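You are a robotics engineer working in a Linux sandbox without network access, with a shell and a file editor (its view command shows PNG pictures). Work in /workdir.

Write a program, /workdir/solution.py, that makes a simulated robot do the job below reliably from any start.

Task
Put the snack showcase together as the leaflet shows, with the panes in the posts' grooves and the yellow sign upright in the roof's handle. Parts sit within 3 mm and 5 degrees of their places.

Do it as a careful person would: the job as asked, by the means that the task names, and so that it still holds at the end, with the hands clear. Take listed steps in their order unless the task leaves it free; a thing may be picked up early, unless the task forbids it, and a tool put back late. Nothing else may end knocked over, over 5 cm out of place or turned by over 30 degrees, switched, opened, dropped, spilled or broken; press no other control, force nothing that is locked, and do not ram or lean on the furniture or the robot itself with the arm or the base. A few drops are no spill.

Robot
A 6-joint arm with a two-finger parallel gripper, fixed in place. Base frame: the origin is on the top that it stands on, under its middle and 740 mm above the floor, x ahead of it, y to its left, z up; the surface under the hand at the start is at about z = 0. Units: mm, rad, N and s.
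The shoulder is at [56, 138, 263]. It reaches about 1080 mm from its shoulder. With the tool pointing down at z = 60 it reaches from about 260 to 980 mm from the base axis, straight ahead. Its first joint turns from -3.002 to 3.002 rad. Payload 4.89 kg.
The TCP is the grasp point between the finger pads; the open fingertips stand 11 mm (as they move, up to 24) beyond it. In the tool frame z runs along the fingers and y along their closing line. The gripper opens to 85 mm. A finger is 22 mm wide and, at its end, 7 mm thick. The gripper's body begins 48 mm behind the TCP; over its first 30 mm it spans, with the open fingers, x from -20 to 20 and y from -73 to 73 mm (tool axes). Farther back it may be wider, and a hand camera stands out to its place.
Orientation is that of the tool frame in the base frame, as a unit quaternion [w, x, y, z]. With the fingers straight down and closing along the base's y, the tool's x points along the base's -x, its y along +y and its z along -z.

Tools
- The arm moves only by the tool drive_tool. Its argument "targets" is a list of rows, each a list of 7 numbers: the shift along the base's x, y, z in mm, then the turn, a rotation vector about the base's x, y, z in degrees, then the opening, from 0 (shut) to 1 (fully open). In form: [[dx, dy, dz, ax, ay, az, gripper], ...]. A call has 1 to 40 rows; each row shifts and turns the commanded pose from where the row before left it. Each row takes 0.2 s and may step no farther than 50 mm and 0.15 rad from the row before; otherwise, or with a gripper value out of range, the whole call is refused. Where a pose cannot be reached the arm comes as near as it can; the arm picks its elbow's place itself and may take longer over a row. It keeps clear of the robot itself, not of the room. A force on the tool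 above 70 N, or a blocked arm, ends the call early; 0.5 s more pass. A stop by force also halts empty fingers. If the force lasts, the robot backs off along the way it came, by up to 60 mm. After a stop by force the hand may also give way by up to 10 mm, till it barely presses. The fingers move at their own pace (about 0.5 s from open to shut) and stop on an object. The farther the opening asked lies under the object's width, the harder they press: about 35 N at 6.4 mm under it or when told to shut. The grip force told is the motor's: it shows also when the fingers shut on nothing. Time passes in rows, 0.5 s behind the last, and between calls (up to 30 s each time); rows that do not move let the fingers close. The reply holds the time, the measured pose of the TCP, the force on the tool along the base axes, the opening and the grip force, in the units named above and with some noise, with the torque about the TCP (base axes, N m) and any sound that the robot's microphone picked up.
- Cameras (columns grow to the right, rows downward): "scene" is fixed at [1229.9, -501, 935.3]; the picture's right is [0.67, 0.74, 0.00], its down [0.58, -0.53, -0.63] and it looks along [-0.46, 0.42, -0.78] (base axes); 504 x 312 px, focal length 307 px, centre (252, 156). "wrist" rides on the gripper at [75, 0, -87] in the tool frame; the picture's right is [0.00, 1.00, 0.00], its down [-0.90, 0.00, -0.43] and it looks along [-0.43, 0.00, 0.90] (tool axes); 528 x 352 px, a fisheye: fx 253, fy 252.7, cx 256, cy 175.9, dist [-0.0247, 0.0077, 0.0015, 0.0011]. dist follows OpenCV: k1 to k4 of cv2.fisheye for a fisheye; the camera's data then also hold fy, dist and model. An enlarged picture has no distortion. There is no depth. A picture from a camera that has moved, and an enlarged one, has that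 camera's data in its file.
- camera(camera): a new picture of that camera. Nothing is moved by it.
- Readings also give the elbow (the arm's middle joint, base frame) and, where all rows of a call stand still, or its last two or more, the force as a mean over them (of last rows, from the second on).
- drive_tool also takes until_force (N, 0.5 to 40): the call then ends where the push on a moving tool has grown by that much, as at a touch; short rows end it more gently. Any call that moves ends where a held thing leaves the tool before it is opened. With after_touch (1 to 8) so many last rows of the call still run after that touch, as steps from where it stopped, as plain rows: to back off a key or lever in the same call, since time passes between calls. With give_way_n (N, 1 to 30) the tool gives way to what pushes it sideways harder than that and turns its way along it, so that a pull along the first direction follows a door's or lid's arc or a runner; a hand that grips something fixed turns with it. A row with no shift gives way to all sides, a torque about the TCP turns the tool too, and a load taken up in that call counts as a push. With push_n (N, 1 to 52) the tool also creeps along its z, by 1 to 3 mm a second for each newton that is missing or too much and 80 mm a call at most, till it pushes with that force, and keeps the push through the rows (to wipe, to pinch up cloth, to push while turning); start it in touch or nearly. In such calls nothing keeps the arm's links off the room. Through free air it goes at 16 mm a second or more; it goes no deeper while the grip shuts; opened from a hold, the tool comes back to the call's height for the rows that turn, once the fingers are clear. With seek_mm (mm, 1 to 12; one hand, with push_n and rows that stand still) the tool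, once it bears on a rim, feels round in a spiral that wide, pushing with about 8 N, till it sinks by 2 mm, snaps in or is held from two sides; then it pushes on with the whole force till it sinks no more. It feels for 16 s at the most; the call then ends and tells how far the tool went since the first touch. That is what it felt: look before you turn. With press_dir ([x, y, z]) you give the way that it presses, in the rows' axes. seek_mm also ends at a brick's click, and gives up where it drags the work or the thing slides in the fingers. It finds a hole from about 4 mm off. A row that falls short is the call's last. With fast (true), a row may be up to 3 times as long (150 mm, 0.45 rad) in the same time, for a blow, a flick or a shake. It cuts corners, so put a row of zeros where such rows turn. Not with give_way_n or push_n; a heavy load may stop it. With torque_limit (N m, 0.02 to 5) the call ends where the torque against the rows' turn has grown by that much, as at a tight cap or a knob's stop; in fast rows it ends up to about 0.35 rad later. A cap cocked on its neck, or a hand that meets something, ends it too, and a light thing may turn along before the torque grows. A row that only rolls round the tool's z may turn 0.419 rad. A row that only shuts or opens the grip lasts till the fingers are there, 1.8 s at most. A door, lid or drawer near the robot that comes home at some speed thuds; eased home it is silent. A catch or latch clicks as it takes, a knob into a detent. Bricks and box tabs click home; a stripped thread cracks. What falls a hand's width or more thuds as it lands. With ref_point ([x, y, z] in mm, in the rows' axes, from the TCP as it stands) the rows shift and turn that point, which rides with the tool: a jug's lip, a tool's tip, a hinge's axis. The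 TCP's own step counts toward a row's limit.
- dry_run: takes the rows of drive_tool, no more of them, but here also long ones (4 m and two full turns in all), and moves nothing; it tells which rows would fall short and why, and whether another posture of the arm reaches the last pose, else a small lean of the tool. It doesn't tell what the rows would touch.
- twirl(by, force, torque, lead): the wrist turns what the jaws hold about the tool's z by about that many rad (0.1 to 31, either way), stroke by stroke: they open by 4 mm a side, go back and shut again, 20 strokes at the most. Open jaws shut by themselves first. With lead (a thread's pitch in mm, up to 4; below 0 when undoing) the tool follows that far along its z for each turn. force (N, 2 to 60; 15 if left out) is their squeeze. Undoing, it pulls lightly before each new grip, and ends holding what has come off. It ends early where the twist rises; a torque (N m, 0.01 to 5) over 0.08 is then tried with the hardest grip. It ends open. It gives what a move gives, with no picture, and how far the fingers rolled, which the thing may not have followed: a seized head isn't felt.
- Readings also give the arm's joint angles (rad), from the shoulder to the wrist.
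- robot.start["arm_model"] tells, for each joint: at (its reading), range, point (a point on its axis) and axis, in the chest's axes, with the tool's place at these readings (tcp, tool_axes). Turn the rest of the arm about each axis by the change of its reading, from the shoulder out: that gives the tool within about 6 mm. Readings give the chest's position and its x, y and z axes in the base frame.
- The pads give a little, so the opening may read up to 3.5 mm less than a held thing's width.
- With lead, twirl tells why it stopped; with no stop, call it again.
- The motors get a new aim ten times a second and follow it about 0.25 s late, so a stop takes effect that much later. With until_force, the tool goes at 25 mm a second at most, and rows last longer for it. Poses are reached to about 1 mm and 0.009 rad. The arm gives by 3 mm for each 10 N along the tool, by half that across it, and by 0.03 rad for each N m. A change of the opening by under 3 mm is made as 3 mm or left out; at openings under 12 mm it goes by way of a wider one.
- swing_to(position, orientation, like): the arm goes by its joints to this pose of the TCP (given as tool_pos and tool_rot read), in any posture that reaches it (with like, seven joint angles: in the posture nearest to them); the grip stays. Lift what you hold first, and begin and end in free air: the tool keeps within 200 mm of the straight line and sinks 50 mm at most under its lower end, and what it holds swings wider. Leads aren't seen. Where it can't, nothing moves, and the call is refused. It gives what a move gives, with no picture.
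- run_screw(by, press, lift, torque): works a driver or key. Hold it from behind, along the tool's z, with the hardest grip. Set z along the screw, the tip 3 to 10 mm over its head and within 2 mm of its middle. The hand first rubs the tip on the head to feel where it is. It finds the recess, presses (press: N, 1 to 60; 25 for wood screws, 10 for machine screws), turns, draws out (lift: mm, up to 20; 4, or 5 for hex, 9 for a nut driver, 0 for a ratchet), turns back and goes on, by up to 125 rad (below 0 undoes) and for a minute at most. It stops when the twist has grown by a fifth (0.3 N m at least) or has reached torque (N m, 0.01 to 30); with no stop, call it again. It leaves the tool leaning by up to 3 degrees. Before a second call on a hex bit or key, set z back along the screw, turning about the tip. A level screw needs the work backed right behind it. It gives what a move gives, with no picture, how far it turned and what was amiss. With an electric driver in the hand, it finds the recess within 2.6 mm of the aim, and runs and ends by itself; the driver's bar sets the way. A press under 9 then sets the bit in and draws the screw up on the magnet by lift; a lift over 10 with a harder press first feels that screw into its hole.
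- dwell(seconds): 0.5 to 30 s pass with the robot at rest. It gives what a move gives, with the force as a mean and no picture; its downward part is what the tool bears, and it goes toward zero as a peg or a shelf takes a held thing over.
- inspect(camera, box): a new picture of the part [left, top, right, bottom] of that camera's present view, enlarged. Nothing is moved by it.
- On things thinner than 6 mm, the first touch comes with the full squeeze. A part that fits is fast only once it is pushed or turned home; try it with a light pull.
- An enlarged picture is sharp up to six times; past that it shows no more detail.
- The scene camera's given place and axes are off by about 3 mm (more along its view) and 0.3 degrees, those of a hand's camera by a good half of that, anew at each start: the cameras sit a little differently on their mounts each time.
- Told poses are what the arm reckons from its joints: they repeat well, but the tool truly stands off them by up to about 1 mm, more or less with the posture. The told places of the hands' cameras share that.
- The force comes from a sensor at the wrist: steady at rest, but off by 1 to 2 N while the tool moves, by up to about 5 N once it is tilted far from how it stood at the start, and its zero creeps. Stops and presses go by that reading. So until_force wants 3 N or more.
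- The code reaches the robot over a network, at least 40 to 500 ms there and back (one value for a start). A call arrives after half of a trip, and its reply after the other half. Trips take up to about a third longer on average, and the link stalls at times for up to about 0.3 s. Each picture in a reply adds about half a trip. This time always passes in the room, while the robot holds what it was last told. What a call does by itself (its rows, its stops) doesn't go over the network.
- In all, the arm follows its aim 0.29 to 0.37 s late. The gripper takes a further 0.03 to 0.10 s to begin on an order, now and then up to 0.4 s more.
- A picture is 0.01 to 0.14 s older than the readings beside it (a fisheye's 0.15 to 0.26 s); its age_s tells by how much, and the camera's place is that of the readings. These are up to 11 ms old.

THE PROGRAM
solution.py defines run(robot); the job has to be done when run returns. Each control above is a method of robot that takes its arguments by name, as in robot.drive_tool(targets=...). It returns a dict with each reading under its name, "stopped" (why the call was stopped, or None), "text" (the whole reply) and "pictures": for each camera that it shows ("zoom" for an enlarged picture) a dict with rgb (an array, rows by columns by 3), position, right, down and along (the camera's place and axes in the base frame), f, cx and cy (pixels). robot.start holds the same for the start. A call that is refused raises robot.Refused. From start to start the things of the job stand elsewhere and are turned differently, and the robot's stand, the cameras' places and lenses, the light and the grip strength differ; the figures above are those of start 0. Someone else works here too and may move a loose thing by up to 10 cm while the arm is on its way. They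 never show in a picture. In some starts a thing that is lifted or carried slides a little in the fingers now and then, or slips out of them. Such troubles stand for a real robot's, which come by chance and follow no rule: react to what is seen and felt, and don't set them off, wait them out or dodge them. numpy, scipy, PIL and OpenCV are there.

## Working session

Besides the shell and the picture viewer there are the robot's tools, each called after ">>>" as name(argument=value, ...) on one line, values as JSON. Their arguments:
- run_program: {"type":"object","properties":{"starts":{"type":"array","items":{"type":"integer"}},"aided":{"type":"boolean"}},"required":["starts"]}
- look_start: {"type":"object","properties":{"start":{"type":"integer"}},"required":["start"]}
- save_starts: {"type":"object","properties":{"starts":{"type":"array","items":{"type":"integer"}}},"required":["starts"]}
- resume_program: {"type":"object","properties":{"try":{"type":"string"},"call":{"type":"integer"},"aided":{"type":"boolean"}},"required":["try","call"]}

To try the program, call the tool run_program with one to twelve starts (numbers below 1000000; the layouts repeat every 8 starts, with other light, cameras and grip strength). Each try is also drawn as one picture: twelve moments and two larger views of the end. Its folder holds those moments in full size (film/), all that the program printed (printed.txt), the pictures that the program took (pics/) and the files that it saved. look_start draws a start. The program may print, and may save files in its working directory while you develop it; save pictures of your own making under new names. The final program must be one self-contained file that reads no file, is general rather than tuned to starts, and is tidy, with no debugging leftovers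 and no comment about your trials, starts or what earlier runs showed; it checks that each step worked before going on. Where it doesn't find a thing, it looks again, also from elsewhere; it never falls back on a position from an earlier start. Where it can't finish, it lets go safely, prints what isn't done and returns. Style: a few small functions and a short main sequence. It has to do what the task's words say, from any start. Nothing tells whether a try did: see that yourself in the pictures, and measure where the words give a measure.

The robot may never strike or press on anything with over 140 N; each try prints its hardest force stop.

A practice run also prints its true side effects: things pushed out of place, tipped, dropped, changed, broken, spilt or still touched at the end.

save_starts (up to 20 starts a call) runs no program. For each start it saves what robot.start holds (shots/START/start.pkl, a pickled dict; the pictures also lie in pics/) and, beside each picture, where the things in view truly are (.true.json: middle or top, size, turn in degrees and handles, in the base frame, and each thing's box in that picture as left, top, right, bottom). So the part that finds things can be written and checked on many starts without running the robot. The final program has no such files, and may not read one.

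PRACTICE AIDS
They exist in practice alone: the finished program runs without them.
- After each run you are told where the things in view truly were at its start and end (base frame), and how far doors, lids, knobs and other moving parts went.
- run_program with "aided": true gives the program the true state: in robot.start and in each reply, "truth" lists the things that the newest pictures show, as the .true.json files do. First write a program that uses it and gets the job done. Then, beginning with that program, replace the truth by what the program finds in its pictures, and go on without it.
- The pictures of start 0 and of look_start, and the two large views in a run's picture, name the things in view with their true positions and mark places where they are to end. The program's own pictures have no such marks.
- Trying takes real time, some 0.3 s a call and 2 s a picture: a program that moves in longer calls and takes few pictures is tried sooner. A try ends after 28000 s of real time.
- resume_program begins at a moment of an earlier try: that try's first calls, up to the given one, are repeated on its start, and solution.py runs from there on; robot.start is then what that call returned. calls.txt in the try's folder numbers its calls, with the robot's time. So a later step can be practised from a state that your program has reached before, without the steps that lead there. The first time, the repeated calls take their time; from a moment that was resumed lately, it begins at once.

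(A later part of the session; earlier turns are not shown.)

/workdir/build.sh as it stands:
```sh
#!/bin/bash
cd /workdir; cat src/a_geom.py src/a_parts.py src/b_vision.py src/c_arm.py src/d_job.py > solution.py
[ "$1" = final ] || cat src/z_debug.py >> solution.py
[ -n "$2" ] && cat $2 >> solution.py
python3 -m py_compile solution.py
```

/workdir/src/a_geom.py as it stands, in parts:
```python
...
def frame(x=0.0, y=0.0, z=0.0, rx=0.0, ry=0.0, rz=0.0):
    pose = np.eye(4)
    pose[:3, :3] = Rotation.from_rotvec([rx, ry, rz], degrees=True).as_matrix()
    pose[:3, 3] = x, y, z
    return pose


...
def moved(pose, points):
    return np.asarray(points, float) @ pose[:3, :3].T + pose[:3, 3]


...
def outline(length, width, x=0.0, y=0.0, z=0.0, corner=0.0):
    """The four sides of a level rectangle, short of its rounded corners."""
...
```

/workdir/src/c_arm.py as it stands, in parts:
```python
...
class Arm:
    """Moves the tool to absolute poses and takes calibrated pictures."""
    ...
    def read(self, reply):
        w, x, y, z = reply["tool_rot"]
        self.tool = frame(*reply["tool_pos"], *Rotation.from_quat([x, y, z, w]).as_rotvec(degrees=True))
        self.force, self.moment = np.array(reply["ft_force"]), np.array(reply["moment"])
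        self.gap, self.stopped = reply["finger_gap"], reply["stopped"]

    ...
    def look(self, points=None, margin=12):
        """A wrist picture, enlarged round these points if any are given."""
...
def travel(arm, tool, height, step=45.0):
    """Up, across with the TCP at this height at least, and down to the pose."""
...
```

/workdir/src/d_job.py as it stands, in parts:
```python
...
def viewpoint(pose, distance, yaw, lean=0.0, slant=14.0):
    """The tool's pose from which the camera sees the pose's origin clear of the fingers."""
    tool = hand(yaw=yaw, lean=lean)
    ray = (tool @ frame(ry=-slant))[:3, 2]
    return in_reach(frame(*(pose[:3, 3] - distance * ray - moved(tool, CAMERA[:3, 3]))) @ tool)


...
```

```bash
cd /workdir && cat src/b_vision.py src/c_arm.py
```

```text
# ---------------------------------------------------------------- fitting edge models to pictures

class View:
    """A picture with its camera's pose, corrected by the calibrated mount."""

    def __init__(self, picture, mount):
        self.lens = picture
        self.told = np.eye(4)
        self.told[:3] = np.column_stack([picture[k] for k in ("right", "down", "along", "position")])
        self.camera = self.told @ mount
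        self.tool = self.told @ inv(CAMERA)
        self.image = cv2.GaussianBlur(np.sqrt(picture["rgb"].astype(np.float32) + 8) * 16, (0, 0), 0.6)
        self.hidden = []

    def project(self, points):
        return project(self.lens, self.camera, points)

    def sample(self, pixels):
        flat = pixels.reshape(len(pixels), -1, 2).astype(np.float32)
        colours = cv2.remap(self.image, flat, None, cv2.INTER_LINEAR, borderMode=cv2.BORDER_REPLICATE)
        return colours.reshape(*pixels.shape[:-1], 3)

    def shows(self, points, boxes=()):
        """Which points lie inside the picture and behind none of the boxes (pose, low, high)."""
        pixels = self.project(points)
        seen = np.all((pixels > 3) & (pixels < np.array(self.image.shape[1::-1]) - 4), -1)
        for pose, low, high in [*self.hidden, *boxes]:
            eye, ends = moved(inv(pose), self.camera[:3, 3]), moved(inv(pose), points.reshape(-1, 3))
            cuts = (np.array([low, high]) - eye)[:, None] / (ends - eye + 1e-9)
            seen &= (cuts.min(0).max(-1).clip(0) > cuts.max(0).min(-1).clip(None, 1)).reshape(seen.shape)
        return seen


def project(lens, camera, points):
    x, y, z = np.moveaxis(moved(inv(camera), points), -1, 0)
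    if "dist" in lens:
        off_axis = np.maximum(np.hypot(x, y), 1e-9)
        angle = np.arctan2(off_axis, z)
        scale = angle * np.polyval([*lens["dist"][::-1], 1.0], angle ** 2) / off_axis
    else:
        scale = 1 / np.maximum(z, 1e-3)
    return np.stack([lens["f"] * x * scale + lens["cx"], lens.get("fy", lens["f"]) * y * scale + lens["cy"]], -1) - 0.5


def gripper_boxes(tool, gap):
    """What of the hand itself can stand in the camera's way."""
    tip, inner = fingertip(gap) + 1, gap / 2 - 1
    boxes = [(tool, (-40, -75, -120), (21, 75, -46))]
    for side in (tool, tool @ frame(rz=180)):
        boxes += [(side, (-12, inner, -60), (12, inner + 10, tip)),
                  (side, (-12, inner, -60), (12, inner + 19, tip - 12)),
                  (side, (-20, max(inner - 22, 0), -60), (20, max(inner + 33, 62), tip - 42))]
    return boxes


def fingertip(gap):
    """How far the fingertips stand beyond the TCP."""
    return np.sqrt(57.15 ** 2 - (gap / 2 - 5.4) ** 2) - 33.0


def dots(edges, spacing):
    """Points along the edges, the stretch of edge that each stands for, and that edge's index."""
    points, stretches, owners = [], [], []
    for index, (a, b) in enumerate(edges):
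        count = int(np.clip(np.linalg.norm(b - a) / spacing, 2, 24))
        points.append(a + np.outer((np.arange(count) + 1) / (count + 1), b - a))
        stretches.append(np.tile((b - a) / (count + 1), (count, 1)))
        owners += [index] * count
    return np.vstack(points), np.vstack(stretches), np.array(owners)


class Probe:
    """The contrast across a model's edges in one view, as far to each side as `spans` can move them."""
    STEP = 0.5

    def __init__(self, view, edges, pose, spans, boxes=(), spacing=5.0):
        points, stretches, owners = dots(edges, spacing)
        seen = view.shows(moved(pose, points), boxes)
        if seen.sum() < 4:
            raise Trouble("too little of it is in view")
        self.view, self.points, self.owners = view, points[seen], owners[seen]
        self.pixels = view.project(moved(pose, self.points))
        along = (view.project(moved(pose, self.points + stretches[seen] / 100)) - self.pixels) * 100
        length = np.linalg.norm(along, axis=1, keepdims=True) + 1e-9
        self.normals = along[:, ::-1] * (1, -1) / length
        self.slopes = np.stack([self.offsets(pose @ frame(*step)) * 100 for step in np.eye(6) / 100], -1)
        self.reach = int(min((np.abs(self.slopes) @ spans).max(), 120)) + 8
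        across = np.arange(-self.reach, self.reach + 0.1, self.STEP)
        strip = (self.pixels[:, None, None] + across[:, None, None] * self.normals[:, None, None]
                 + np.linspace(-0.5, 0.5, 15)[:, None] * (along / length * length.clip(4, 24))[:, None, None])
        change = gaussian_filter1d(view.sample(strip).mean(2), 1.2, axis=1, order=1) / self.STEP
        self.contrast = np.linalg.norm(change, axis=-1)
        self.grain = np.clip(np.percentile(self.contrast, 30), 0.3, 1.2)

    def offsets(self, pose):
        return np.sum((self.view.project(moved(pose, self.points)) - self.pixels) * self.normals, -1)

    def votes(self, steps, blur):
        """How well the edges are backed after each of these small steps of the pose."""
        strength = self.contrast / (self.contrast + 8 * self.grain)
        strength = maximum_filter1d(strength, 2 * int(blur / self.STEP) + 1, axis=1)
        total = np.zeros(len(steps))
        for row, slope in zip(strength, self.slopes):
            total += row.take(((steps @ slope + self.reach) / self.STEP + 0.5).astype(int), mode="clip")
        return total

    def peaks(self, width):
        """The offset of the best edge near each point, and whether there is one."""
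        c = self.contrast
        across = np.arange(1, c.shape[1] - 1) * self.STEP - self.reach
        tops = (c[:, 1:-1] >= c[:, :-2]) & (c[:, 1:-1] > c[:, 2:]) & (c[:, 1:-1] > 3 * self.grain)
        worth = tops * c[:, 1:-1] * np.exp(-0.5 * (across / width) ** 2)
        best, rows = worth.argmax(1), np.arange(len(c))
        left, middle, right = (c[rows, best + k] for k in range(3))
        fine = 0.5 * (left - right) / np.minimum(left - 2 * middle + right, -1e-6)
        return across[best] + fine.clip(-1, 1) * self.STEP, tops[rows, best] & (np.abs(across[best]) < 2.5 * width)


def search(views, edges, pose, spans, **options):
    """The best pose on a grid of steps within `spans`, and that grid's pitch."""
    probes = [Probe(view, edges, pose, spans, **options) for view in views]
    gains = np.sqrt(np.mean(np.vstack([p.slopes for p in probes]) ** 2, 0))
    pitch = 0.8
    while np.prod(2 * np.ceil(spans * gains / pitch) + 1) > 60000:
        pitch *= 1.15
    counts = np.ceil(spans * gains / pitch).astype(int)
    axes = [np.linspace(-span, span, 2 * count + 1) for span, count in zip(spans, counts)]
    steps = np.stack(np.meshgrid(*axes), -1).reshape(-1, 6)
    best = steps[sum(p.votes(steps, 0.6 * pitch) for p in probes).argmax()]
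    return pose @ frame(*best), spans / np.maximum(counts, 1)


def fit(views, edges, pose, spans, slack=0.0, **options):
    """The pose near `pose` at which the edges match the views, and the share of them that do.

    `spans` (x, y, z, rx, ry, rz) are searched; `slack` is given only to the final adjustment.
    """
    spans = np.array(spans, float)
    pose, pitch = search(views, edges, pose, spans, **options)
    pose, _ = search(views, edges, pose, np.minimum(spans, 2.5 * pitch), **options)
    prior, total = 1 / np.maximum(spans + slack, 1e-4) ** 2, np.zeros(6)
    for width in (2.0, 1.5, 1.2, 1.0):
        probes = [Probe(view, edges, pose, np.zeros(6), **options) for view in views]
        offsets, found = np.hstack([p.peaks(width) for p in probes])
        slopes, step = np.vstack([p.slopes for p in probes]), np.zeros(6)
        for _ in range(4):
            weights = found / (1 + ((offsets - slopes @ step) / (0.5 * width)) ** 2)
            step = np.linalg.solve((slopes.T * weights) @ slopes + np.diag(prior),
                                   (slopes.T * weights) @ offsets - prior * total)
        pose, total = pose @ frame(*step), total + step
    return pose, np.mean(found * (np.abs(offsets - slopes @ step) < 1.2))


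# ---------------------------------------------------------------- spotting things by colour

CELL = 3.0
MAP_X, MAP_Y = np.meshgrid(np.arange(60, 1300, CELL), np.arange(-520, 400, CELL))


def colour_maps(view, height):
    """The view laid flat on a level plane, as maps of how well each cell fits each material."""
    points = np.stack([MAP_X, MAP_Y, np.full_like(MAP_X, height)], -1)
    seen = view.shows(points)
    r, g, b = np.moveaxis(2 * np.log(cv2.GaussianBlur(view.sample(view.project(points)), (0, 0), 0.7)), -1, 0)
    warm, green = r - b, g - (r + b) / 2
    table = seen & (warm <= np.percentile(warm[seen], 30)) if seen.any() else ~seen
    warm, green = warm - np.median(warm[table]), green - np.median(green[table])

    def over(value, low, high):
        return np.clip((value - low) / (high - low), 0, 1).astype(np.float32) * seen

    thing = over(warm, 0.2, 0.33)
    return {"thing": thing + np.float32(0.5) * ~seen,
            "steel": thing * over(warm, 0.85, 0.7) * over(abs(green), 0.11, 0.07),
            "wood": thing * over(green, 0.0, 0.04) * np.maximum(over(warm, 0.65, 0.8), over(green, 0.04, 0.08)),
            "red": thing * over(green, -0.05, -0.1)}


def spot(view, part):
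    """Level poses at which a patch of the part's colour and size lies in the view, the best first."""
    maps, (length, width) = colour_maps(view, part.rests), part.size[:2]
    rows, columns = MAP_X.shape
    side = int(np.hypot(rows, columns))

    def box(image, margin):
        size = [2 * int(round((extent / 2 + margin) / CELL - 0.5)) + 1 for extent in (length, width)]
        return cv2.boxFilter(image, -1, size, normalize=False), size[0] * size[1]

    yaws, scores = np.arange(-90, 90, 4.0), []
    for yaw in yaws:
        turn = cv2.getRotationMatrix2D((columns / 2, rows / 2), yaw, 1)
        turn[:, 2] += (side - columns) / 2, (side - rows) / 2
        own, thing = (cv2.warpAffine(maps[key], turn, (side, side), borderValue=0.5 * (key == "thing"))
                      for key in (part.colour, "wood" if part.colour == "wood" else "thing"))
        (inside, cells), (near, few), (far, many) = box(own, -2), box(thing, 5), box(thing, 14)
        score = inside / cells - (far - near) / (many - few)
        scores.append(cv2.warpAffine(score, turn, (columns, rows), flags=cv2.WARP_INVERSE_MAP))
    best, turns, found = np.max(scores, 0), np.argmax(scores, 0), []
    while best.max() > part.sure and len(found) < 6:
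        cell = np.unravel_index(best.argmax(), best.shape)
        found.append((best[cell], frame(MAP_X[cell], MAP_Y[cell], part.rests, rz=yaws[turns[cell]])))
        best[np.hypot(MAP_X - MAP_X[cell], MAP_Y - MAP_Y[cell]) < 0.9 * min(length, width) + 10] = 0
    return found


# ---------------------------------------------------------------- the arm

class Arm:
    """Moves the tool to absolute poses and takes calibrated pictures."""

    def __init__(self, robot):
        self.robot, self.mount, self.opening = robot, np.eye(4), 1.0
        self.held, self.hold = None, None    # the part in the fingers and its pose in the tool's frame
        self.lens = robot.start["pictures"]["wrist"]
        self.read(robot.start)

    def read(self, reply):
        w, x, y, z = reply["tool_rot"]
        self.tool = frame(*reply["tool_pos"], *Rotation.from_quat([x, y, z, w]).as_rotvec(degrees=True))
        self.force, self.moment = np.array(reply["ft_force"]), np.array(reply["moment"])
        self.gap, self.stopped = reply["finger_gap"], reply["stopped"]

    def send(self, rows, **options):
        """Runs the rows; tells whether all of them ran."""
        for first in range(0, len(rows), 40):
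            targets = [[*map(float, row), self.opening] for row in rows[first:first + 40]]
            self.read(self.robot.drive_tool(targets=targets, **options))
            if self.stopped:
                return False
        return True

    def rows_to(self, poses, step):
        rows, start = [], self.tool
        for end in poses:
            yaws = yaw_of(start), yaw_of(end)
            tilts = [turn_of(frame(rz=-yaw) @ pose @ inv(hand())) for yaw, pose in zip(yaws, (start, end))]
            angle = np.hypot(yaws[1] - yaws[0], np.linalg.norm(tilts[1] - tilts[0]))
            count = max(np.linalg.norm(end[:3, 3] - start[:3, 3]) / step, angle / min(7.5, step / 4), 1e-3)
            count, last = int(np.ceil(count * 1.15)), start
            for k in np.arange(1, count + 1) / count:
                share = 0.7 * k + 0.3 * k * k * (3 - 2 * k)
                place, yaw, tilt = (a + (b - a) * share for a, b in ((start[:3, 3], end[:3, 3]), yaws, tilts))
                pose = frame(*place, rz=yaw) @ frame(0, 0, 0, *tilt) @ hand()
                rows.append([*(pose[:3, 3] - last[:3, 3]), *turn_of(pose @ inv(last))])
                last = pose
            start = end
        return rows

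    def go(self, *poses, step=45.0, rest=0):
        """Through free air, by way of each pose."""
        if not self.send(self.rows_to(poses, step) + [[0] * 6] * rest):
            raise Trouble(f"the arm was stopped ({self.stopped})")
        if np.linalg.norm(self.tool[:3, 3] - poses[-1][:3, 3]) > 8:
            raise Trouble("the arm fell short")

    def feel(self, *poses, force=5.0, step=4.0):
        """Slowly by way of each pose; tells whether the tool touched something first."""
        return not self.send(self.rows_to(poses, step), until_force=force)

    def settle(self, pose, point=(0, 0, 0), within=0.3):
        """Brings this point of the tool exactly to its place; a short run-up frees sticking joints."""
        for _ in range(6):
            if np.linalg.norm((moved(pose, point) - moved(self.tool, point))[:2]) < within \
                    and abs(pose[2, 3] - self.tool[2, 3]) < 1.5:
                return
            self.go(frame(2, 2, 3) @ pose, pose, step=12, rest=1)

    def grip(self, gap):
        self.opening = float(gap / FULL_GAP)
        self.send([[0] * 6] * 2)

    def look(self, points=None, margin=12):
        """A wrist picture, enlarged round these points if any are given."""
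        if points is None:
            picture = self.robot.camera(camera="wrist")["pictures"]["wrist"]
        else:
            pixels = project(self.lens, self.tool @ CAMERA @ self.mount, np.reshape(points, (-1, 3)))
            limit = np.array(self.lens["rgb"].shape[1::-1]) - 1
            low = np.clip(pixels.min(0) - margin, 0, limit - 60)
            high = np.clip(pixels.max(0) + margin, low + 40, limit)
            box = [int(value) for value in (*low, *high)]
            picture = self.robot.inspect(camera="wrist", box=box)["pictures"]["zoom"]
        view = View(picture, self.mount)
        self.tool, view.hidden = view.tool, gripper_boxes(view.tool, self.gap)
        return view


def stretch(tool):
    """The distance from shoulder to wrist that this pose of the tool takes."""
    x, y, z = moved(tool, (0, 0, -242)) - (60, 0, 263)
    heading = np.arctan2(y, x) - np.arcsin(min(127 / np.hypot(x, y), 1))
    ahead = np.array([np.cos(heading), np.sin(heading), 0])
    link = np.cross(tool[:3, 2], (-ahead[1], ahead[0], 0))
    return np.linalg.norm(ahead * (ahead @ (x, y, z)) + (0, 0, z) - 100 * link / np.linalg.norm(link))


def in_reach(tool):
    """The pose itself, or the nearest one toward the robot that it can take."""
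    while stretch(tool) > LONGEST_STRETCH:
        tool = frame(*(-3 * tool[:2, 3] / np.linalg.norm(tool[:2, 3]))) @ tool
    return tool


def travel(arm, tool, height, step=45.0):
    """Up, across with the TCP at this height at least, and down to the pose."""
    way = [tool]
    if np.linalg.norm(tool[:2, 3] - arm.tool[:2, 3]) > 25 or abs(yaw_of(tool) - yaw_of(arm.tool)) > 15:
        way = [in_reach(raised(pose, height - pose[2, 3])) for pose in (arm.tool, tool) if pose[2, 3] < height] + way
    arm.go(*way, step=step, rest=2)
```

```bash
cd /workdir && cat src/d_job.py src/z_debug.py; cat dev.py devtools.py mont.py
```

```text
# ---------------------------------------------------------------- finding things

LOOKOUTS = [hand(400, -100, 430, lean=-15), hand(640, -100, 430), hand(860, -100, 430, lean=10)]


def viewpoint(pose, distance, yaw, lean=0.0, slant=14.0):
    """The tool's pose from which the camera sees the pose's origin clear of the fingers."""
    tool = hand(yaw=yaw, lean=lean)
    ray = (tool @ frame(ry=-slant))[:3, 2]
    return in_reach(frame(*(pose[:3, 3] - distance * ray - moved(tool, CAMERA[:3, 3]))) @ tool)


def candidates(views, part):
    found = []
    for view in views:
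        for score, pose in spot(view, part):
            try:
                found.append((score + fit([view], part.edges, pose, (16, 16, 0, 0, 0, 6))[1], pose))
            except Trouble:
                continue
    return [pose for score, pose in sorted(found, key=lambda pair: -pair[0])]


def measure(arm, part, pose, spans=(18, 18, 0, 0, 0, 7), slack=(0, 0, 1.5, 0.3, 0.3, 0), **options):
    view = arm.look(moved(pose, part.edges), margin=25)
    return fit([view], part.edges, pose, spans, np.array(slack), **options)


def calibrate(arm, base):
    """Finds how the camera sits on its mount, from the fingers and from the base seen from three sides."""
    sights = []
    for yaw in (90, 0, -90):
        travel(arm, viewpoint(base, 360 if yaw == 0 else 300, yaw_of(base) + yaw), 260)
        view = arm.look(moved(base, BASE.edges))
        sights.append((view, BASE.edges, fit([view], BASE.edges, base, (9, 9, 7, 0, 0, 2))[0]))
    travel(arm, viewpoint(base, 260, yaw_of(base) - 90, slant=30), 200)
    view = arm.look(moved(arm.tool, FINGERS))
    view.hidden = []
    sights.append((view, FINGERS, fit([view], FINGERS, view.tool, (4, 4, 7, 0, 0, 0), 0.5, spacing=1.5)[0]))
    probes = [Probe(view, edges, pose, np.zeros(6), spacing=5 if edges is BASE.edges else 0.8)
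              for view, edges, pose in sights]
    peaks = [probe.peaks(1.5) for probe in probes]

    def misfit(x):
        parts = [x[:3] / 4, x[3:6] / 0.4, x[9:11] / 0.1, [x[8] / 0.2]]
        for probe, (offsets, found) in zip(probes, peaks):
            probe.view.camera = probe.view.told @ frame(*x[:6])
            pose = probe.view.tool if probe is probes[-1] else base @ frame(*x[6:])
            parts.append((probe.offsets(pose) - offsets)[found] * (0.5 if probe is probes[-1] else 1))
        return np.concatenate(parts)

    best = least_squares(misfit, np.zeros(12), loss="soft_l1", f_scale=0.3)
    print("mount", best.x, np.median(np.abs(best.fun)))
    arm.mount = frame(*best.x[:6])
    return level(base @ frame(*best.x[6:]))


def grab(arm, part, pose, grasp):
    tool = pose @ grasp
    arm.grip(part.gap)
    arm.settle(raised(tool, 32))
    if arm.feel(tool, force=8, step=5):
        raise Trouble("touched")
    arm.grip(0)
    show(arm, "grab " + part.name)
    arm.held, arm.hold = part, inv(grasp)
    off = inv(arm.tool) @ pose @ grasp
    arm.hold = frame(off[0, 3], 0, off[2, 3], ry=turn_of(off)[1]) @ inv(grasp)


def let_go(arm, lift=45):
    arm.grip(arm.held.gap)
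    arm.held = None
    arm.go(raised(arm.tool, lift), step=15)


def lower(arm, target, start, force=5):
    tool = target @ inv(arm.hold)
    arm.settle(raised(tool, start), moved(arm.hold, (0, 0, -arm.held.size[2])))
    show(arm, "hover")
    touched = arm.feel(raised(tool, -5), force=force)
    print("lower", arm.held.name, touched, numbers(inv(target) @ arm.tool @ arm.hold))
    show(arm, "down")
    return (arm.tool @ arm.hold)[2, 3] - target[2, 3]


def run(robot):
    arm = Arm(robot)
    views = []
    for tool in LOOKOUTS:
        arm.go(tool, rest=1)
        views.append(arm.look())
    base = calibrate(arm, candidates(views, BASE)[0])
    print("base", numbers(base))
    yaw = yaw_of(base)

    pan = candidates(views, PAN)[0]
    travel(arm, viewpoint(pan, 250, yaw_of(pan), -20, 22), 230)
    pan, _ = measure(arm, PAN, pan)
    grab(arm, PAN, level(pan), PAN.grasp)
    out = max(0, PLATE_FRONT + 15 - moved(pan, outline(190, 90))[..., 0].min())
    arm.go(raised(arm.tool, 25), frame(out, 0, 25) @ arm.tool, step=15)
    target = base @ frame(z=-2)
    travel(arm, raised(target @ inv(arm.hold), 50), 225, 35)
    snapshot(arm)
    lower(arm, target, 36)
    let_go(arm)
    travel(arm, viewpoint(base, 300, yaw), 0)
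    arm.look(moved(base, BASE.edges))

    trays = []
    for pose in candidates(views[2:], TRAY)[:3]:
        trays.append(pose)
    trays.sort(key=lambda p: p[0, 3])
    for k, (tray, x) in enumerate(zip(trays, (0, -77, 77))):
        if stretch(tray @ TRAY.grasp) > LONGEST_STRETCH:
            way = trays[k - 1][:3, 3] - tray[:3, 3]
            heading = np.clip(np.degrees(np.arctan2(-way[1], -way[0])), 2, 40) - 180
            hook = frame(*moved(tray, (-12, 0, -14))) @ hand(yaw=heading, lean=-40) @ frame(11, 0, -24)
            print("hook", numbers(hook), stretch(hook))
            arm.grip(0)
            travel(arm, raised(hook, 40), 200)
            snapshot(arm)
            print(arm.feel(hook), arm.feel(frame(*way) @ frame(-15) @ hook, force=15, step=5))
            show(arm, "hooked")
            arm.go(frame(8) @ arm.tool, frame(8, 0, 60) @ arm.tool, step=15)
            arm.grip(FULL_GAP)
            travel(arm, LOOKOUTS[2], 300)
            tray = candidates([arm.look()], TRAY)[0]
        arm.grip(FULL_GAP)
        travel(arm, viewpoint(tray, 240, yaw_of(tray)), 200)
        tray, _ = measure(arm, TRAY, tray)
        grab(arm, TRAY, level(tray), TRAY.grasp)
        arm.go(raised(arm.tool, 30), step=15)
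        target = base @ frame(x, 0, 20)
        travel(arm, raised(target @ inv(arm.hold), 30), 200, 35)
        snapshot(arm)
        lower(arm, target, 12)
        let_go(arm)
    arm.grip(FULL_GAP)
    travel(arm, viewpoint(base, 300, yaw), 0)
    arm.look(moved(base, BASE.edges))

    block = candidates(views, BLOCK)[0]
    for x, socket in zip((90, 30, -30, -90), SOCKETS):
        post = block @ frame(x, 0, 140)
        arm.grip(POST.gap)
        travel(arm, raised(post @ POST.grasp, 60), 230)
        post, _ = measure(arm, POST, post, (14, 14, 0, 0, 0, 5), (0, 0, 1, 0, 0, 0), spacing=1.5)
        grab(arm, POST, level(post), POST.grasp)
        arm.go(raised(arm.tool, 40), step=12)
        target = base @ frame(*socket, 128)
        travel(arm, raised(target @ inv(arm.hold), 42), 345, 35)
        arm.look(moved(arm.tool @ arm.hold, np.vstack([POST_TOP, POST_FACE])))
        lower(arm, target, 36)
        let_go(arm)
    rack = candidates(views, RACK)[0]
    travel(arm, viewpoint(rack, 380, yaw_of(rack), 10), 300)
    arm.look(moved(rack, RACK.edges), 60)


# ---- development only
import pickle as _pickle, os as _os
np.set_printoptions(precision=2, suppress=True, linewidth=200)
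_n = [0]
def show(arm, text):
    print(text, numbers(arm.tool)[:3], "F", arm.force, "M", arm.moment, "gap", arm.gap, (arm.stopped or "")[:60])
def snapshot(arm):
    arm.look()
_fit = fit
def fit(views, edges, pose, spans, *a, **k):
    out = _fit(views, edges, pose, spans, *a, **k)
    if views[0].camera[2, 3] < 490 or "dist" not in views[0].lens:
        _n[0] += 1
        print(f"  fit{_n[0]} n={len(edges)}", out[0][:3, 3], turn_of(inv(level(out[0])) @ out[0])[:2], round(yaw_of(out[0]), 2), "d", numbers(inv(pose) @ out[0]), f"sup {out[1]:.2f}")
        ims = []
        for v in views:
            im = cv2.resize(np.ascontiguousarray(v.lens["rgb"][:, :, ::-1]), None, fx=1.5, fy=1.5, interpolation=cv2.INTER_CUBIC)
            P = moved(out[0], dots(edges, k.get("spacing", 5.0))[0]); P = P[v.shows(P, k.get("boxes", ()))]
            for u in v.project(P):
                cv2.circle(im, tuple(int(round(c * 16)) for c in ((u + .5) * 1.5 - .5)), 16, (255, 0, 255), -1, cv2.LINE_AA, 4)
            ims.append(cv2.copyMakeBorder(im, 0, max(0, 792 - im.shape[0]), 0, 0, cv2.BORDER_CONSTANT))
        cv2.imwrite(f"fit{_n[0]:03d}.jpg", np.hstack(ims))
    return out
import sys; sys.path.insert(0,'.')
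for _f in ('a_geom','a_parts','b_vision'): exec(open(f'src/{_f}.py').read())
import devtools as dv, json, time
np.set_printoptions(precision=2,suppress=True,linewidth=200)
def truth(s):
    T={}
    for k in range(s%8,16,8):
      for c in ('scene','wrist'):
        for t in json.load(open(f'shots/{k}/pics/000_{c}.true.json'))['things']:
            if t['centre'] not in [u['centre'] for u in T.get(t['name'],[])]: T.setdefault(t['name'],[]).append(t)
    return T
def V(path,mount=np.eye(4),gap=85.3):
    v=View(dv.pk(path)[0] if path.endswith('pkl') else dv.load(path),mount); v.hidden=gripper_boxes(v.tool,gap); return v
def overlay(v,edges,pose,sc=2,im=None,col=(255,0,255),boxes=()):
    if im is None: im=cv2.resize(v.lens['rgb'],None,fx=sc,fy=sc,interpolation=cv2.INTER_CUBIC)
    P=moved(pose,dots(edges,3)[0]); P=P[v.shows(P,boxes)]
    for u in v.project(P): cv2.circle(im,tuple(int(round(c*16)) for c in ((u+.5)*sc-.5)),16,col,-1,cv2.LINE_AA,4)
    return im
import json, cv2, numpy as np
def load(path):
    path=path.replace('.png','')
    d=json.load(open(path+'.json'))
    p={k:(np.array(v,float) if isinstance(v,list) else v) for k,v in d.items()}
    p['rgb']=cv2.imread(path+'.png')[:,:,::-1].copy()
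    return p
def project(pic,P):
    d=np.asarray(P,float)-pic['position']; x,y,z=d@pic['right'],d@pic['down'],d@pic['along']
    if pic.get('model')!='fisheye': return np.stack([pic['f']*x/z+pic['cx'],pic['f']*y/z+pic['cy']],-1)
    r=np.hypot(x,y); th=np.arctan2(r,z); k=pic['dist']
    td=th*(1+k[0]*th**2+k[1]*th**4+k[2]*th**6+k[3]*th**8); s=td/np.maximum(r,1e-9)
    return np.stack([pic['f']*x*s+pic['cx'],pic['fy']*y*s+pic['cy']],-1)
def ray(pic,u,v):
    d=pic['along']+pic['right']*(u-pic['cx'])/pic['f']+pic['down']*(v-pic['cy'])/pic['f']
    return d/np.linalg.norm(d)
def onz(pic,u,v,z):
    d=ray(pic,u,v); return pic['position']+d*(z-pic['position'][2])/d[2]
def tri(*obs):
    A=np.zeros((3,3));b=np.zeros(3)
    for pic,u,v in obs:
        d=ray(pic,u,v); M=np.eye(3)-np.outer(d,d); A+=M; b+=M@pic['position']
    return np.linalg.solve(A,b)
def top(pic,c,yaw,z,hx,hy,res):
    xs=np.arange(-hx,hx+1e-6,res); ys=np.arange(hy,-hy-1e-6,-res)
    X,Y=np.meshgrid(xs,ys); a=np.radians(yaw)
    P=np.stack([c[0]+X*np.cos(a)-Y*np.sin(a),c[1]+X*np.sin(a)+Y*np.cos(a),np.full_like(X,z)],-1)
    uv=project(pic,P).astype(np.float32)
    return cv2.remap(pic['rgb'],uv[...,0],uv[...,1],cv2.INTER_LINEAR)
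def wr(name,rgb): cv2.imwrite(name,np.ascontiguousarray(rgb[:,:,::-1]))
import pickle
def pk(path):
    r=pickle.load(open(path,'rb')); p=list(r['pictures'].values())[0]; return p,r
def grid(ims,cols,sc=1.0):
    ims=[cv2.resize(i,None,fx=sc,fy=sc,interpolation=cv2.INTER_AREA if sc<1 else cv2.INTER_CUBIC) for i in ims]
    h=max(i.shape[0] for i in ims); w=max(i.shape[1] for i in ims); rows=-(-len(ims)//cols)
    M=np.zeros((rows*h,cols*w,3),np.uint8)
    for k,i in enumerate(ims):
        if i.ndim==2: i=np.dstack([i]*3)
        M[k//cols*h:k//cols*h+i.shape[0],k%cols*w:k%cols*w+i.shape[1]]=i
    return M
def fray(pic,u,v):
    if 'dist' not in pic: return ray(pic,u+.5,v+.5)
    x,y=(u+.5-pic['cx'])/pic['f'],(v+.5-pic['cy'])/pic['fy']; td=np.hypot(x,y); th=td; k=pic['dist']
    for _ in range(20): th=td/(1+k[0]*th**2+k[1]*th**4+k[2]*th**6+k[3]*th**8)
    return pic['along']*np.cos(th)+(pic['right']*x+pic['down']*y)/td*np.sin(th)
def ftri(*obs):
    A=np.zeros((3,3));b=np.zeros(3)
    for pic,u,v in obs:
        d=fray(pic,u,v); M=np.eye(3)-np.outer(d,d); A+=M; b+=M@pic['position']
    return np.linalg.solve(A,b)
def fonz(pic,u,v,z):
    d=fray(pic,u,v); return pic['position']+d*(z-pic['position'][2])/d[2]
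import sys, cv2, numpy as np
# mont.py out cols scale files...
out,cols,sc=sys.argv[1],int(sys.argv[2]),float(sys.argv[3])
ims=[cv2.imread(f) for f in sys.argv[4:]]
ims=[cv2.resize(i,None,fx=sc,fy=sc,interpolation=cv2.INTER_CUBIC if sc>=1 else cv2.INTER_AREA) for i in ims]
h=max(i.shape[0] for i in ims); w=max(i.shape[1] for i in ims)
rows=-(-len(ims)//cols)
M=np.zeros((rows*h,cols*w,3),np.uint8)
for k,i in enumerate(ims):
    y,x=k//cols*h,k%cols*w
    M[y:y+i.shape[0],x:x+i.shape[1]]=i
    cv2.putText(M,sys.argv[4+k].split('/')[-1][:-4],(x+3,y+14),0,0.45,(0,255,255),1)
cv2.imwrite(out,M)
```

>>> run_program(starts=[1])

```text
start 1: the program crashed; ended at 171 s after 77 calls; force stops 0; side effects: none; picture: runs/008_start1/film.png
truly, at the start (base frame, mm): showcase base middle [599.0, -116.0, 29.0], turned 2.0 degrees; water pan middle [268.0, -2.0, 14.0], turned 15.0 degrees; snack tray middle [811.0, -232.0, 10.0], turned 6.0 degrees; snack tray middle [917.0, -243.0, 10.0], turned -5.0 degrees; snack tray middle [1079.0, -191.0, 10.0], turned 19.0 degrees; corner post middle [475.0, 49.0, 84.0], turned 1.0 degrees; corner post middle [535.0, 50.0, 84.0], turned 1.0 degrees; corner post middle [595.0, 51.0, 84.0], turned 1.0 degrees; corner post middle [655.0, 53.0, 84.0], turned 1.0 degrees; short pane middle [890.0, -72.0, 70.0], turned -3.0 degrees; short pane middle [892.0, -39.0, 70.0], turned -3.0 degrees; long pane middle [894.0, -6.0, 70.0], turned -3.0 degrees; long pane middle [896.0, 27.0, 70.0], turned -3.0 degrees; showcase roof middle [261.0, -189.0, 20.0], turned 2.0 degrees; snack sign middle [888.0, -107.0, 36.0], turned -3.0 degrees; leaflet middle [376.0, 244.0, 133.0], turned -2.0 degrees
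truly, at the end (base frame, mm): showcase base middle [599.0, -116.0, 29.0], turned 2.0 degrees; water pan middle [598.0, -114.0, 36.0], turned 2.0 degrees; snack tray middle [599.0, -115.0, 62.0], turned 2.0 degrees; snack tray middle [522.0, -118.0, 65.0], turned 2.0 degrees; snack tray middle [917.0, -240.0, 10.0], turned 26.0 degrees; corner post middle [475.0, 49.0, 84.0], turned 1.0 degrees; corner post middle [535.0, 50.0, 84.0], turned 1.0 degrees; corner post middle [595.0, 51.0, 84.0], turned 1.0 degrees; corner post middle [655.0, 53.0, 84.0], turned 1.0 degrees; short pane middle [890.0, -72.0, 70.0], turned -3.0 degrees; short pane middle [892.0, -39.0, 70.0], turned -3.0 degrees; long pane middle [894.0, -6.0, 70.0], turned -3.0 degrees; long pane middle [896.0, 27.0, 70.0], turned -3.0 degrees; showcase roof middle [261.0, -189.0, 20.0], turned 2.0 degrees; snack sign middle [888.0, -107.0, 36.0], turned -3.0 degrees; pane stand middle [892.0, -41.0, 13.0], turned -3.0 degrees
6] sup 1.00
  fit3 n=24 [ 601.69 -117.37   47.76] [-0. -0.] 1.86 d [-4.6  -8.22 -4.24 -0.   -0.   -0.14] sup 0.97
  fit4 n=6 [605.71 -55.54 185.71] [  -0.   -179.78] -87.92 d [-1.55  1.9   4.87  0.06  0.11  0.04] sup 0.94
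mount [-1.83  0.73 -5.1   0.09 -0.02  0.   -6.56 -6.2   0.55  0.   -0.   -0.17] 0.13725417553653368
base [ 599.66 -115.42   52.55    0.      0.      1.83]
  fit5 n=4 [268.83  -2.21  26.6 ] [-0.03 -0.02] 14.71 d [-0.7   2.02 -1.4  -0.03 -0.02  0.71] sup 0.82
grab water pan [274.3  -1.   30.2] F [-1.3  2.9 12. ] M [ 0.   -0.26  0.02] gap 2.8 
hover [ 605.  -115.2   89.5] F [-0.8  0.3 -1.3] M [-0.06 -0.12  0.01] gap 2.8 
lower water pan True [-0.27 -0.15 -1.84 -0.02  0.07  0.03]
down [ 605.  -115.4   52.3] F [-1.2  0.   0.5] M [-0.01 -0.27  0.04] gap 2.8 stopped in row 12: the force on the tool changed by as much 
  fit6 n=4 [ 812.34 -231.12   19.6 ] [-0.01  0.23] 6.66 d [-4.5  -4.41 -0.4  -0.01  0.23 -3.34] sup 1.00
grab tray [ 805.1 -166.6   28.2] F [ 0.1 -0.4  2.1] M [ 0.04 -0.04 -0.01] gap 2.8 
hover [597.3 -51.4  93.3] F [-0.6 -0.4 -0.3] M [ 0.11 -0.07 -0.01] gap 2.8 
lower tray True [-0.28 -0.17 -0.82 -0.11  0.12 -0.23]
down [597.9 -51.3  80.2] F [ 0.2 -0.3  1.7] M [ 0.06 -0.07  0.01] gap 2.8 stopped in row 5: the force on the tool changed by as much a
  fit7 n=4 [ 917.32 -242.87   19.46] [-0.04  0.32] -4.49 d [-3.15 -5.23 -0.54 -0.04  0.32  1.51] sup 1.00
grab tray [ 922.4 -179.    28. ] F [-0.3 -0.7  1.9] M [ 0.12 -0.03 -0.02] gap 2.8 
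hover [520.8 -53.5  92.8] F [-0.6 -0.6  0.5] M [ 0.13 -0.09  0.  ] gap 2.8 
lower tray True [-0.23  0.31  0.32 -0.81 -0.44  0.  ]
down [520.4 -53.2  80.5] F [-1.1 -0.4  2.1] M [-0.07 -0.1   0.  ] gap 3.2 stopped in row 5: the force on the tool changed by as much a
hook [1061.92 -192.85   31.46 -161.71  -25.3   -58.86] 799.2746562862757
False False
hooked [ 888.2 -243.9   31.9] F [ 1.7 -0.6  2.4] M [0.11 0.28 0.07] gap 0.0 
Traceback (most recent call last):
  File "solution.py", line 562, in run
    travel(arm, LOOKOUTS[2], 300)
    ~~~~~~^^^^^^^^^^^^^^^^^^^^^^^
  File "solution.py", line 432, in travel
    arm.go(*way, step=step, rest=2)
    ~~~~~~^^^^^^^^^^^^^^^^^^^^^^^^^
  File "solution.py", line 377, in go
    raise Trouble("the arm fell short")
<run_path>.Trouble: the arm fell short
```

View /workdir/start0/pics/000_scene.png

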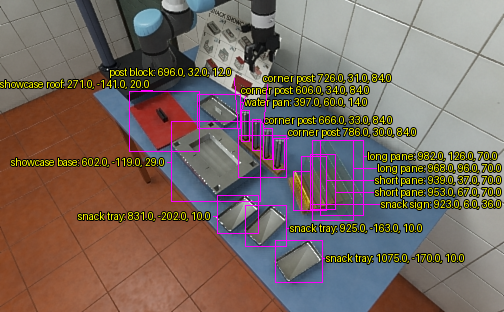

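View /workdir/runs/008_start1/film.png

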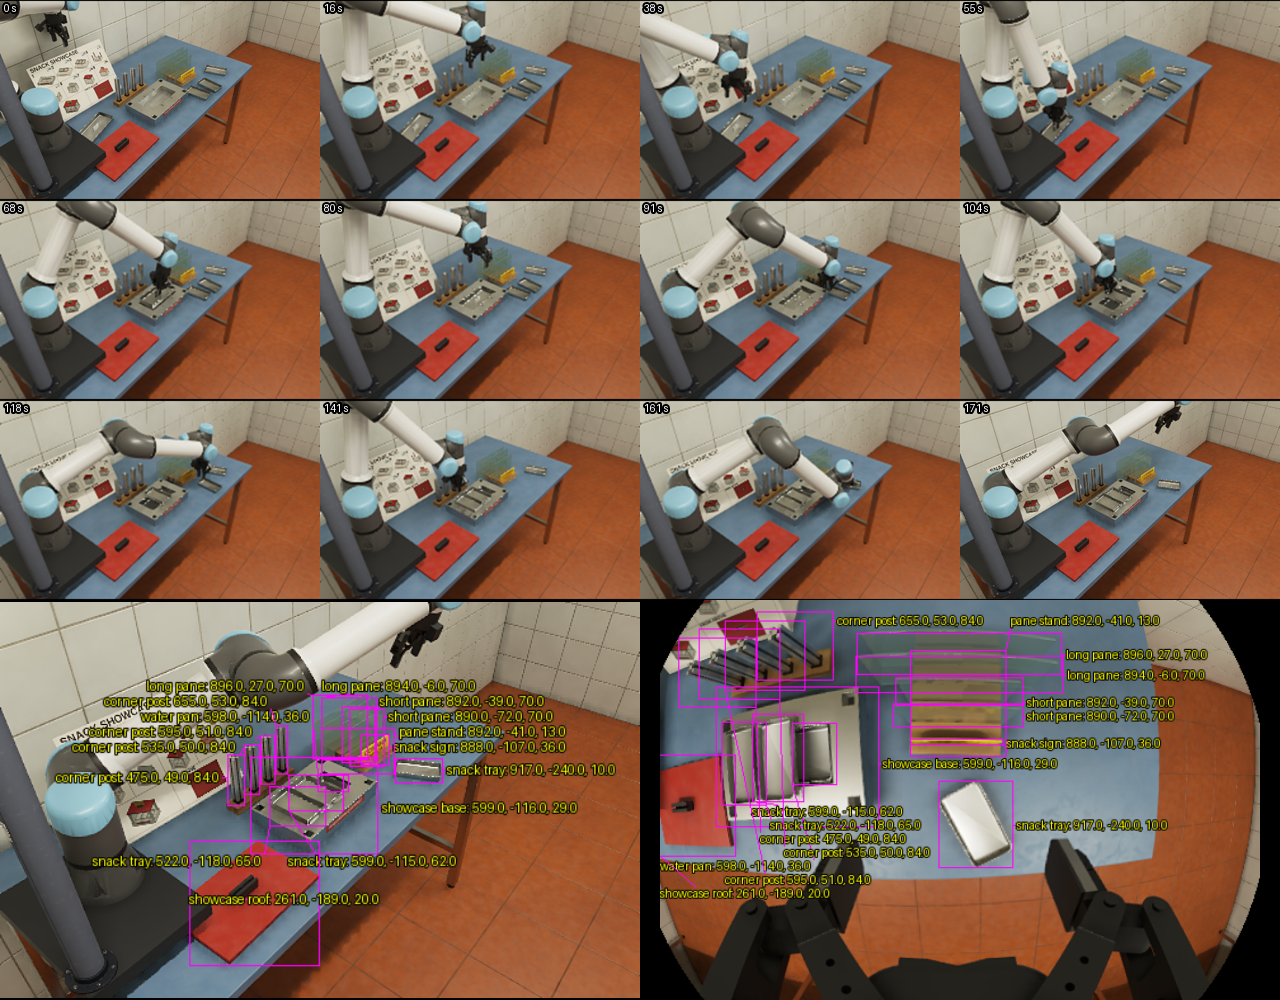

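```bash
cd /workdir/runs/008_start1 && ls . pics && head -5 printed.txt && tail -12 calls.txt | cut -c1-250
```

```text
.:
calls.txt
film
film.png
fit001.jpg
fit002.jpg
fit003.jpg
fit004.jpg
fit005.jpg
fit006.jpg
fit007.jpg
pics
printed.txt
solution.py

pics:
000_scene.json
000_scene.png
000_wrist.json
000_wrist.png
002_wrist.json
002_wrist.png
005_wrist.json
005_wrist.png
007_wrist.json
007_wrist.png
010_zoom.json
010_zoom.png
012_zoom.json
012_zoom.png
015_zoom.json
015_zoom.png
017_zoom.json
017_zoom.png
020_zoom.json
020_zoom.png
036_wrist.json
036_wrist.png
047_zoom.json
047_zoom.png
051_zoom.json
051_zoom.png
061_wrist.json
061_wrist.png
070_zoom.json
070_zoom.png
083_wrist.json
083_wrist.png
092_wrist.json
092_wrist.png
  fit1 n=24 [ 597.66 -113.43   47.81] [ 0. -0.] 1.83 d [-8.49 -4.13 -4.19  0.   -0.   -0.17] sup 1.00
  fit2 n=24 [ 601.68 -113.43   47.73] [-0. -0.] 1.84 d [-4.47 -4.27 -4.27 -0.   -0.   -0.16] sup 1.00
  fit3 n=24 [ 601.69 -117.37   47.76] [-0. -0.] 1.86 d [-4.6  -8.22 -4.24 -0.   -0.   -0.14] sup 0.97
  fit4 n=6 [605.71 -55.54 185.71] [  -0.   -179.78] -87.92 d [-1.55  1.9   4.87  0.06  0.11  0.04] sup 0.94
mount [-1.83  0.73 -5.1   0.09 -0.02  0.   -6.56 -6.2   0.55  0.   -0.   -0.17] 0.13725417553653368
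66 136.2 s drive_tool
67 137.6 s drive_tool
68 139.2 s drive_tool
69 140.7 s drive_tool
70 148.4 s drive_tool
71 148.5 s camera
72 151.9 s drive_tool
73 160.7 s drive_tool
74 162.0 s drive_tool
75 164.1 s drive_tool
76 165.9 s drive_tool
77 170.6 s drive_tool
```

```bash
cd /workdir/runs/008_start1 && python3 ../../mont.py ../../tmp/m.png 3 0.8 pics/036_wrist.png pics/047_zoom.png pics/061_wrist.png pics/083_wrist.png pics/092_wrist.png pics/012_zoom.png; ls film
```

```text
00_0s.png
01_16s.png
02_38s.png
03_55s.png
04_68s.png
05_80s.png
06_91s.png
07_104s.png
08_118s.png
09_141s.png
10_161s.png
11_171s.png
```

View /workdir/tmp/m.png

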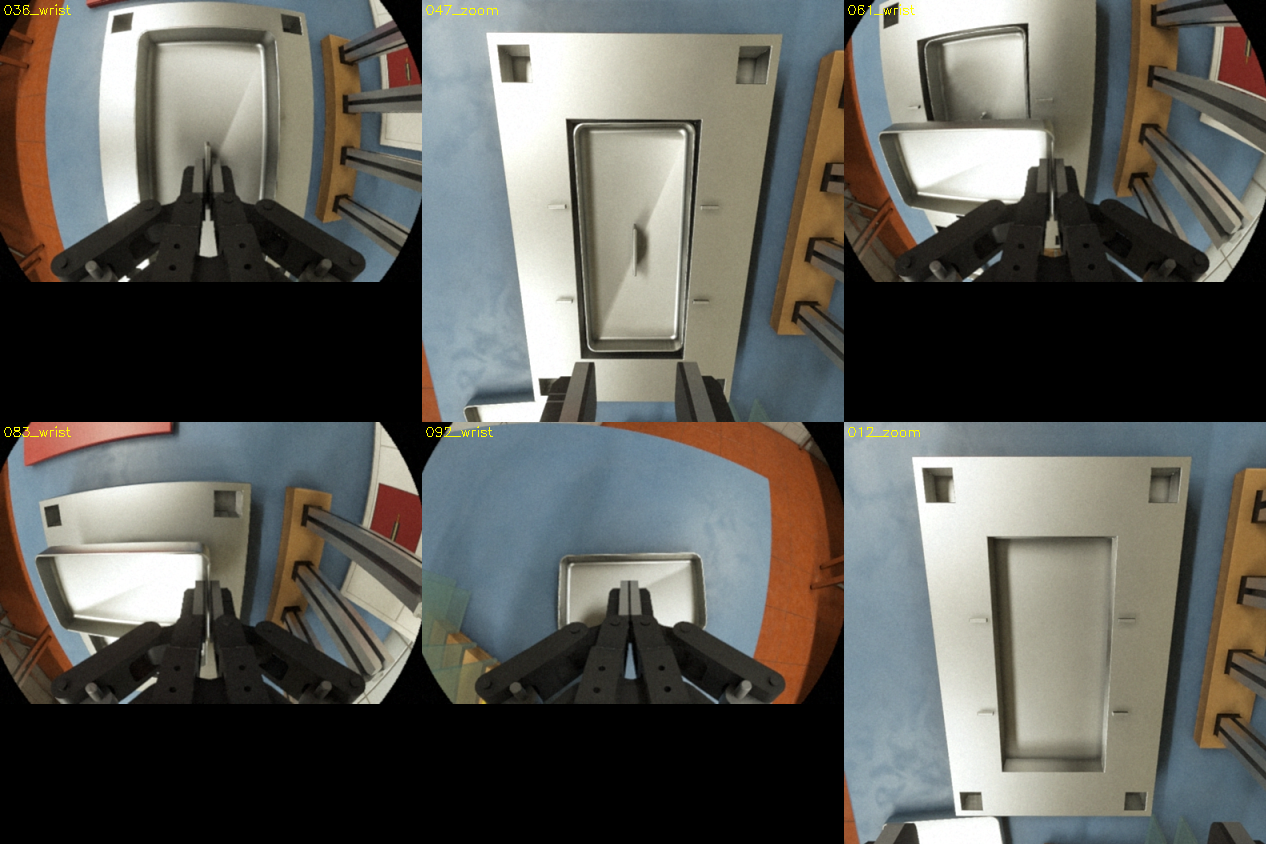

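```bash
cd /workdir/runs/008_start1 && python3 -c "
import cv2,numpy as np
ims=[cv2.imread('film/'+f) for f in ('09_141s.png','10_161s.png','11_171s.png')]
print(ims[0].shape)
h,w=ims[0].shape[:2]
c=[cv2.resize(i[int(.35*h):int(.7*h),int(.35*w):int(.75*w)],None,fx=2.5,fy=2.5,interpolation=cv2.INTER_CUBIC) for i in ims]
f=cv2.imread('film.png')[650:900,700:950]
f=cv2.resize(f,(c[0].shape[0],c[0].shape[0]),interpolation=cv2.INTER_CUBIC)
f=cv2.copyMakeBorder(f,0,0,0,c[0].shape[1]-f.shape[1],0)
cv2.imwrite('../../tmp/m.png',np.vstack([np.hstack(c[:2]),np.hstack([c[2],f])]))"
```

```text
(400, 640, 3)
```

View /workdir/tmp/m.png

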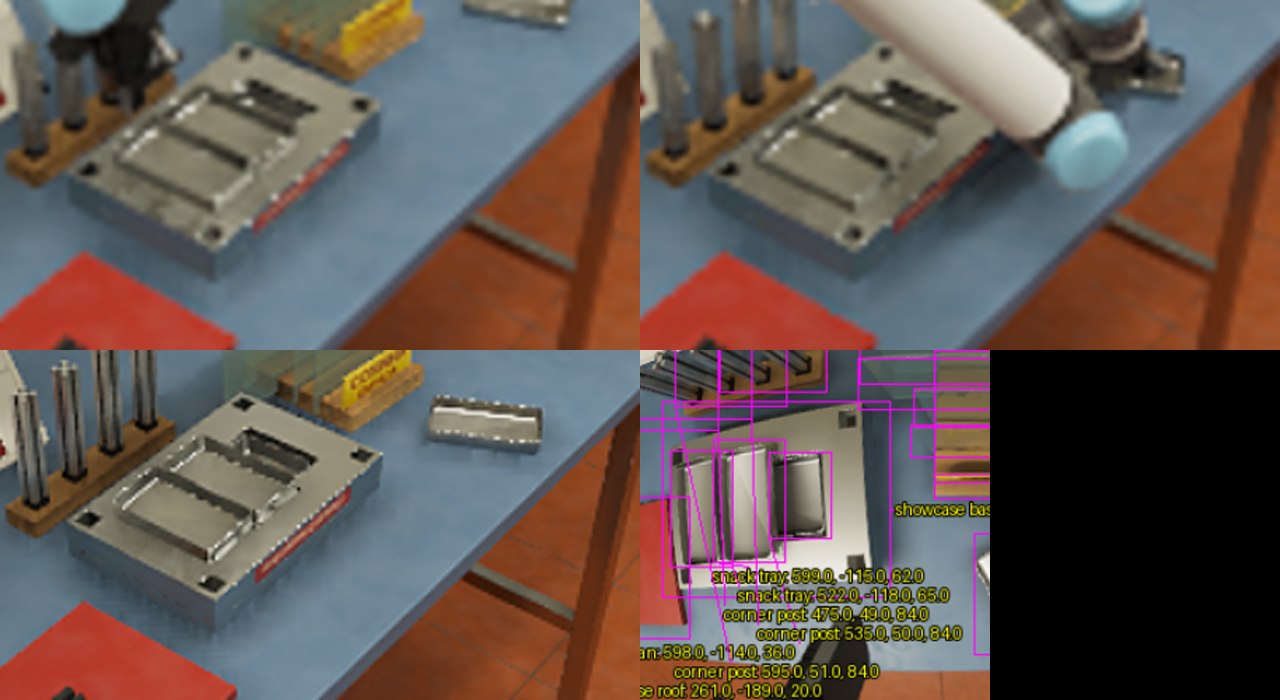

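```bash
cd /workdir && cat > tmp/x.py <<'E'
def run(robot):
    arm = Arm.__new__(Arm); arm.robot=robot; arm.opening=1.0; arm.read(robot.start)
    arm.lens = robot.camera(camera="wrist")["pictures"]["wrist"]
    arm.mount = frame(-1.83,0.73,-5.1,0.09,-0.02,0)
    base = frame(599.66,-115.42,52.55,rz=1.83)
    P=outline(170,150,-38,0,10)
    for yaw,lean,d in ((0,0,260),(90,0,260),(-90,0,260),(-90,-25,230),(90,-25,230)):
        travel(arm, viewpoint(base@frame(-38,0,10), d, 1.83+yaw,lean,25), 250)
        arm.look(moved(base,P),4)
    for y in (-60,60):
        travel(arm, viewpoint(base@frame(-38,y,0), 200, 1.83+(90 if y<0 else -90),0,35), 250)
        arm.look(moved(base,outline(50,30,-38,y,8)),4)
E
./build.sh dev tmp/x.py
```

```text
(no output)
```

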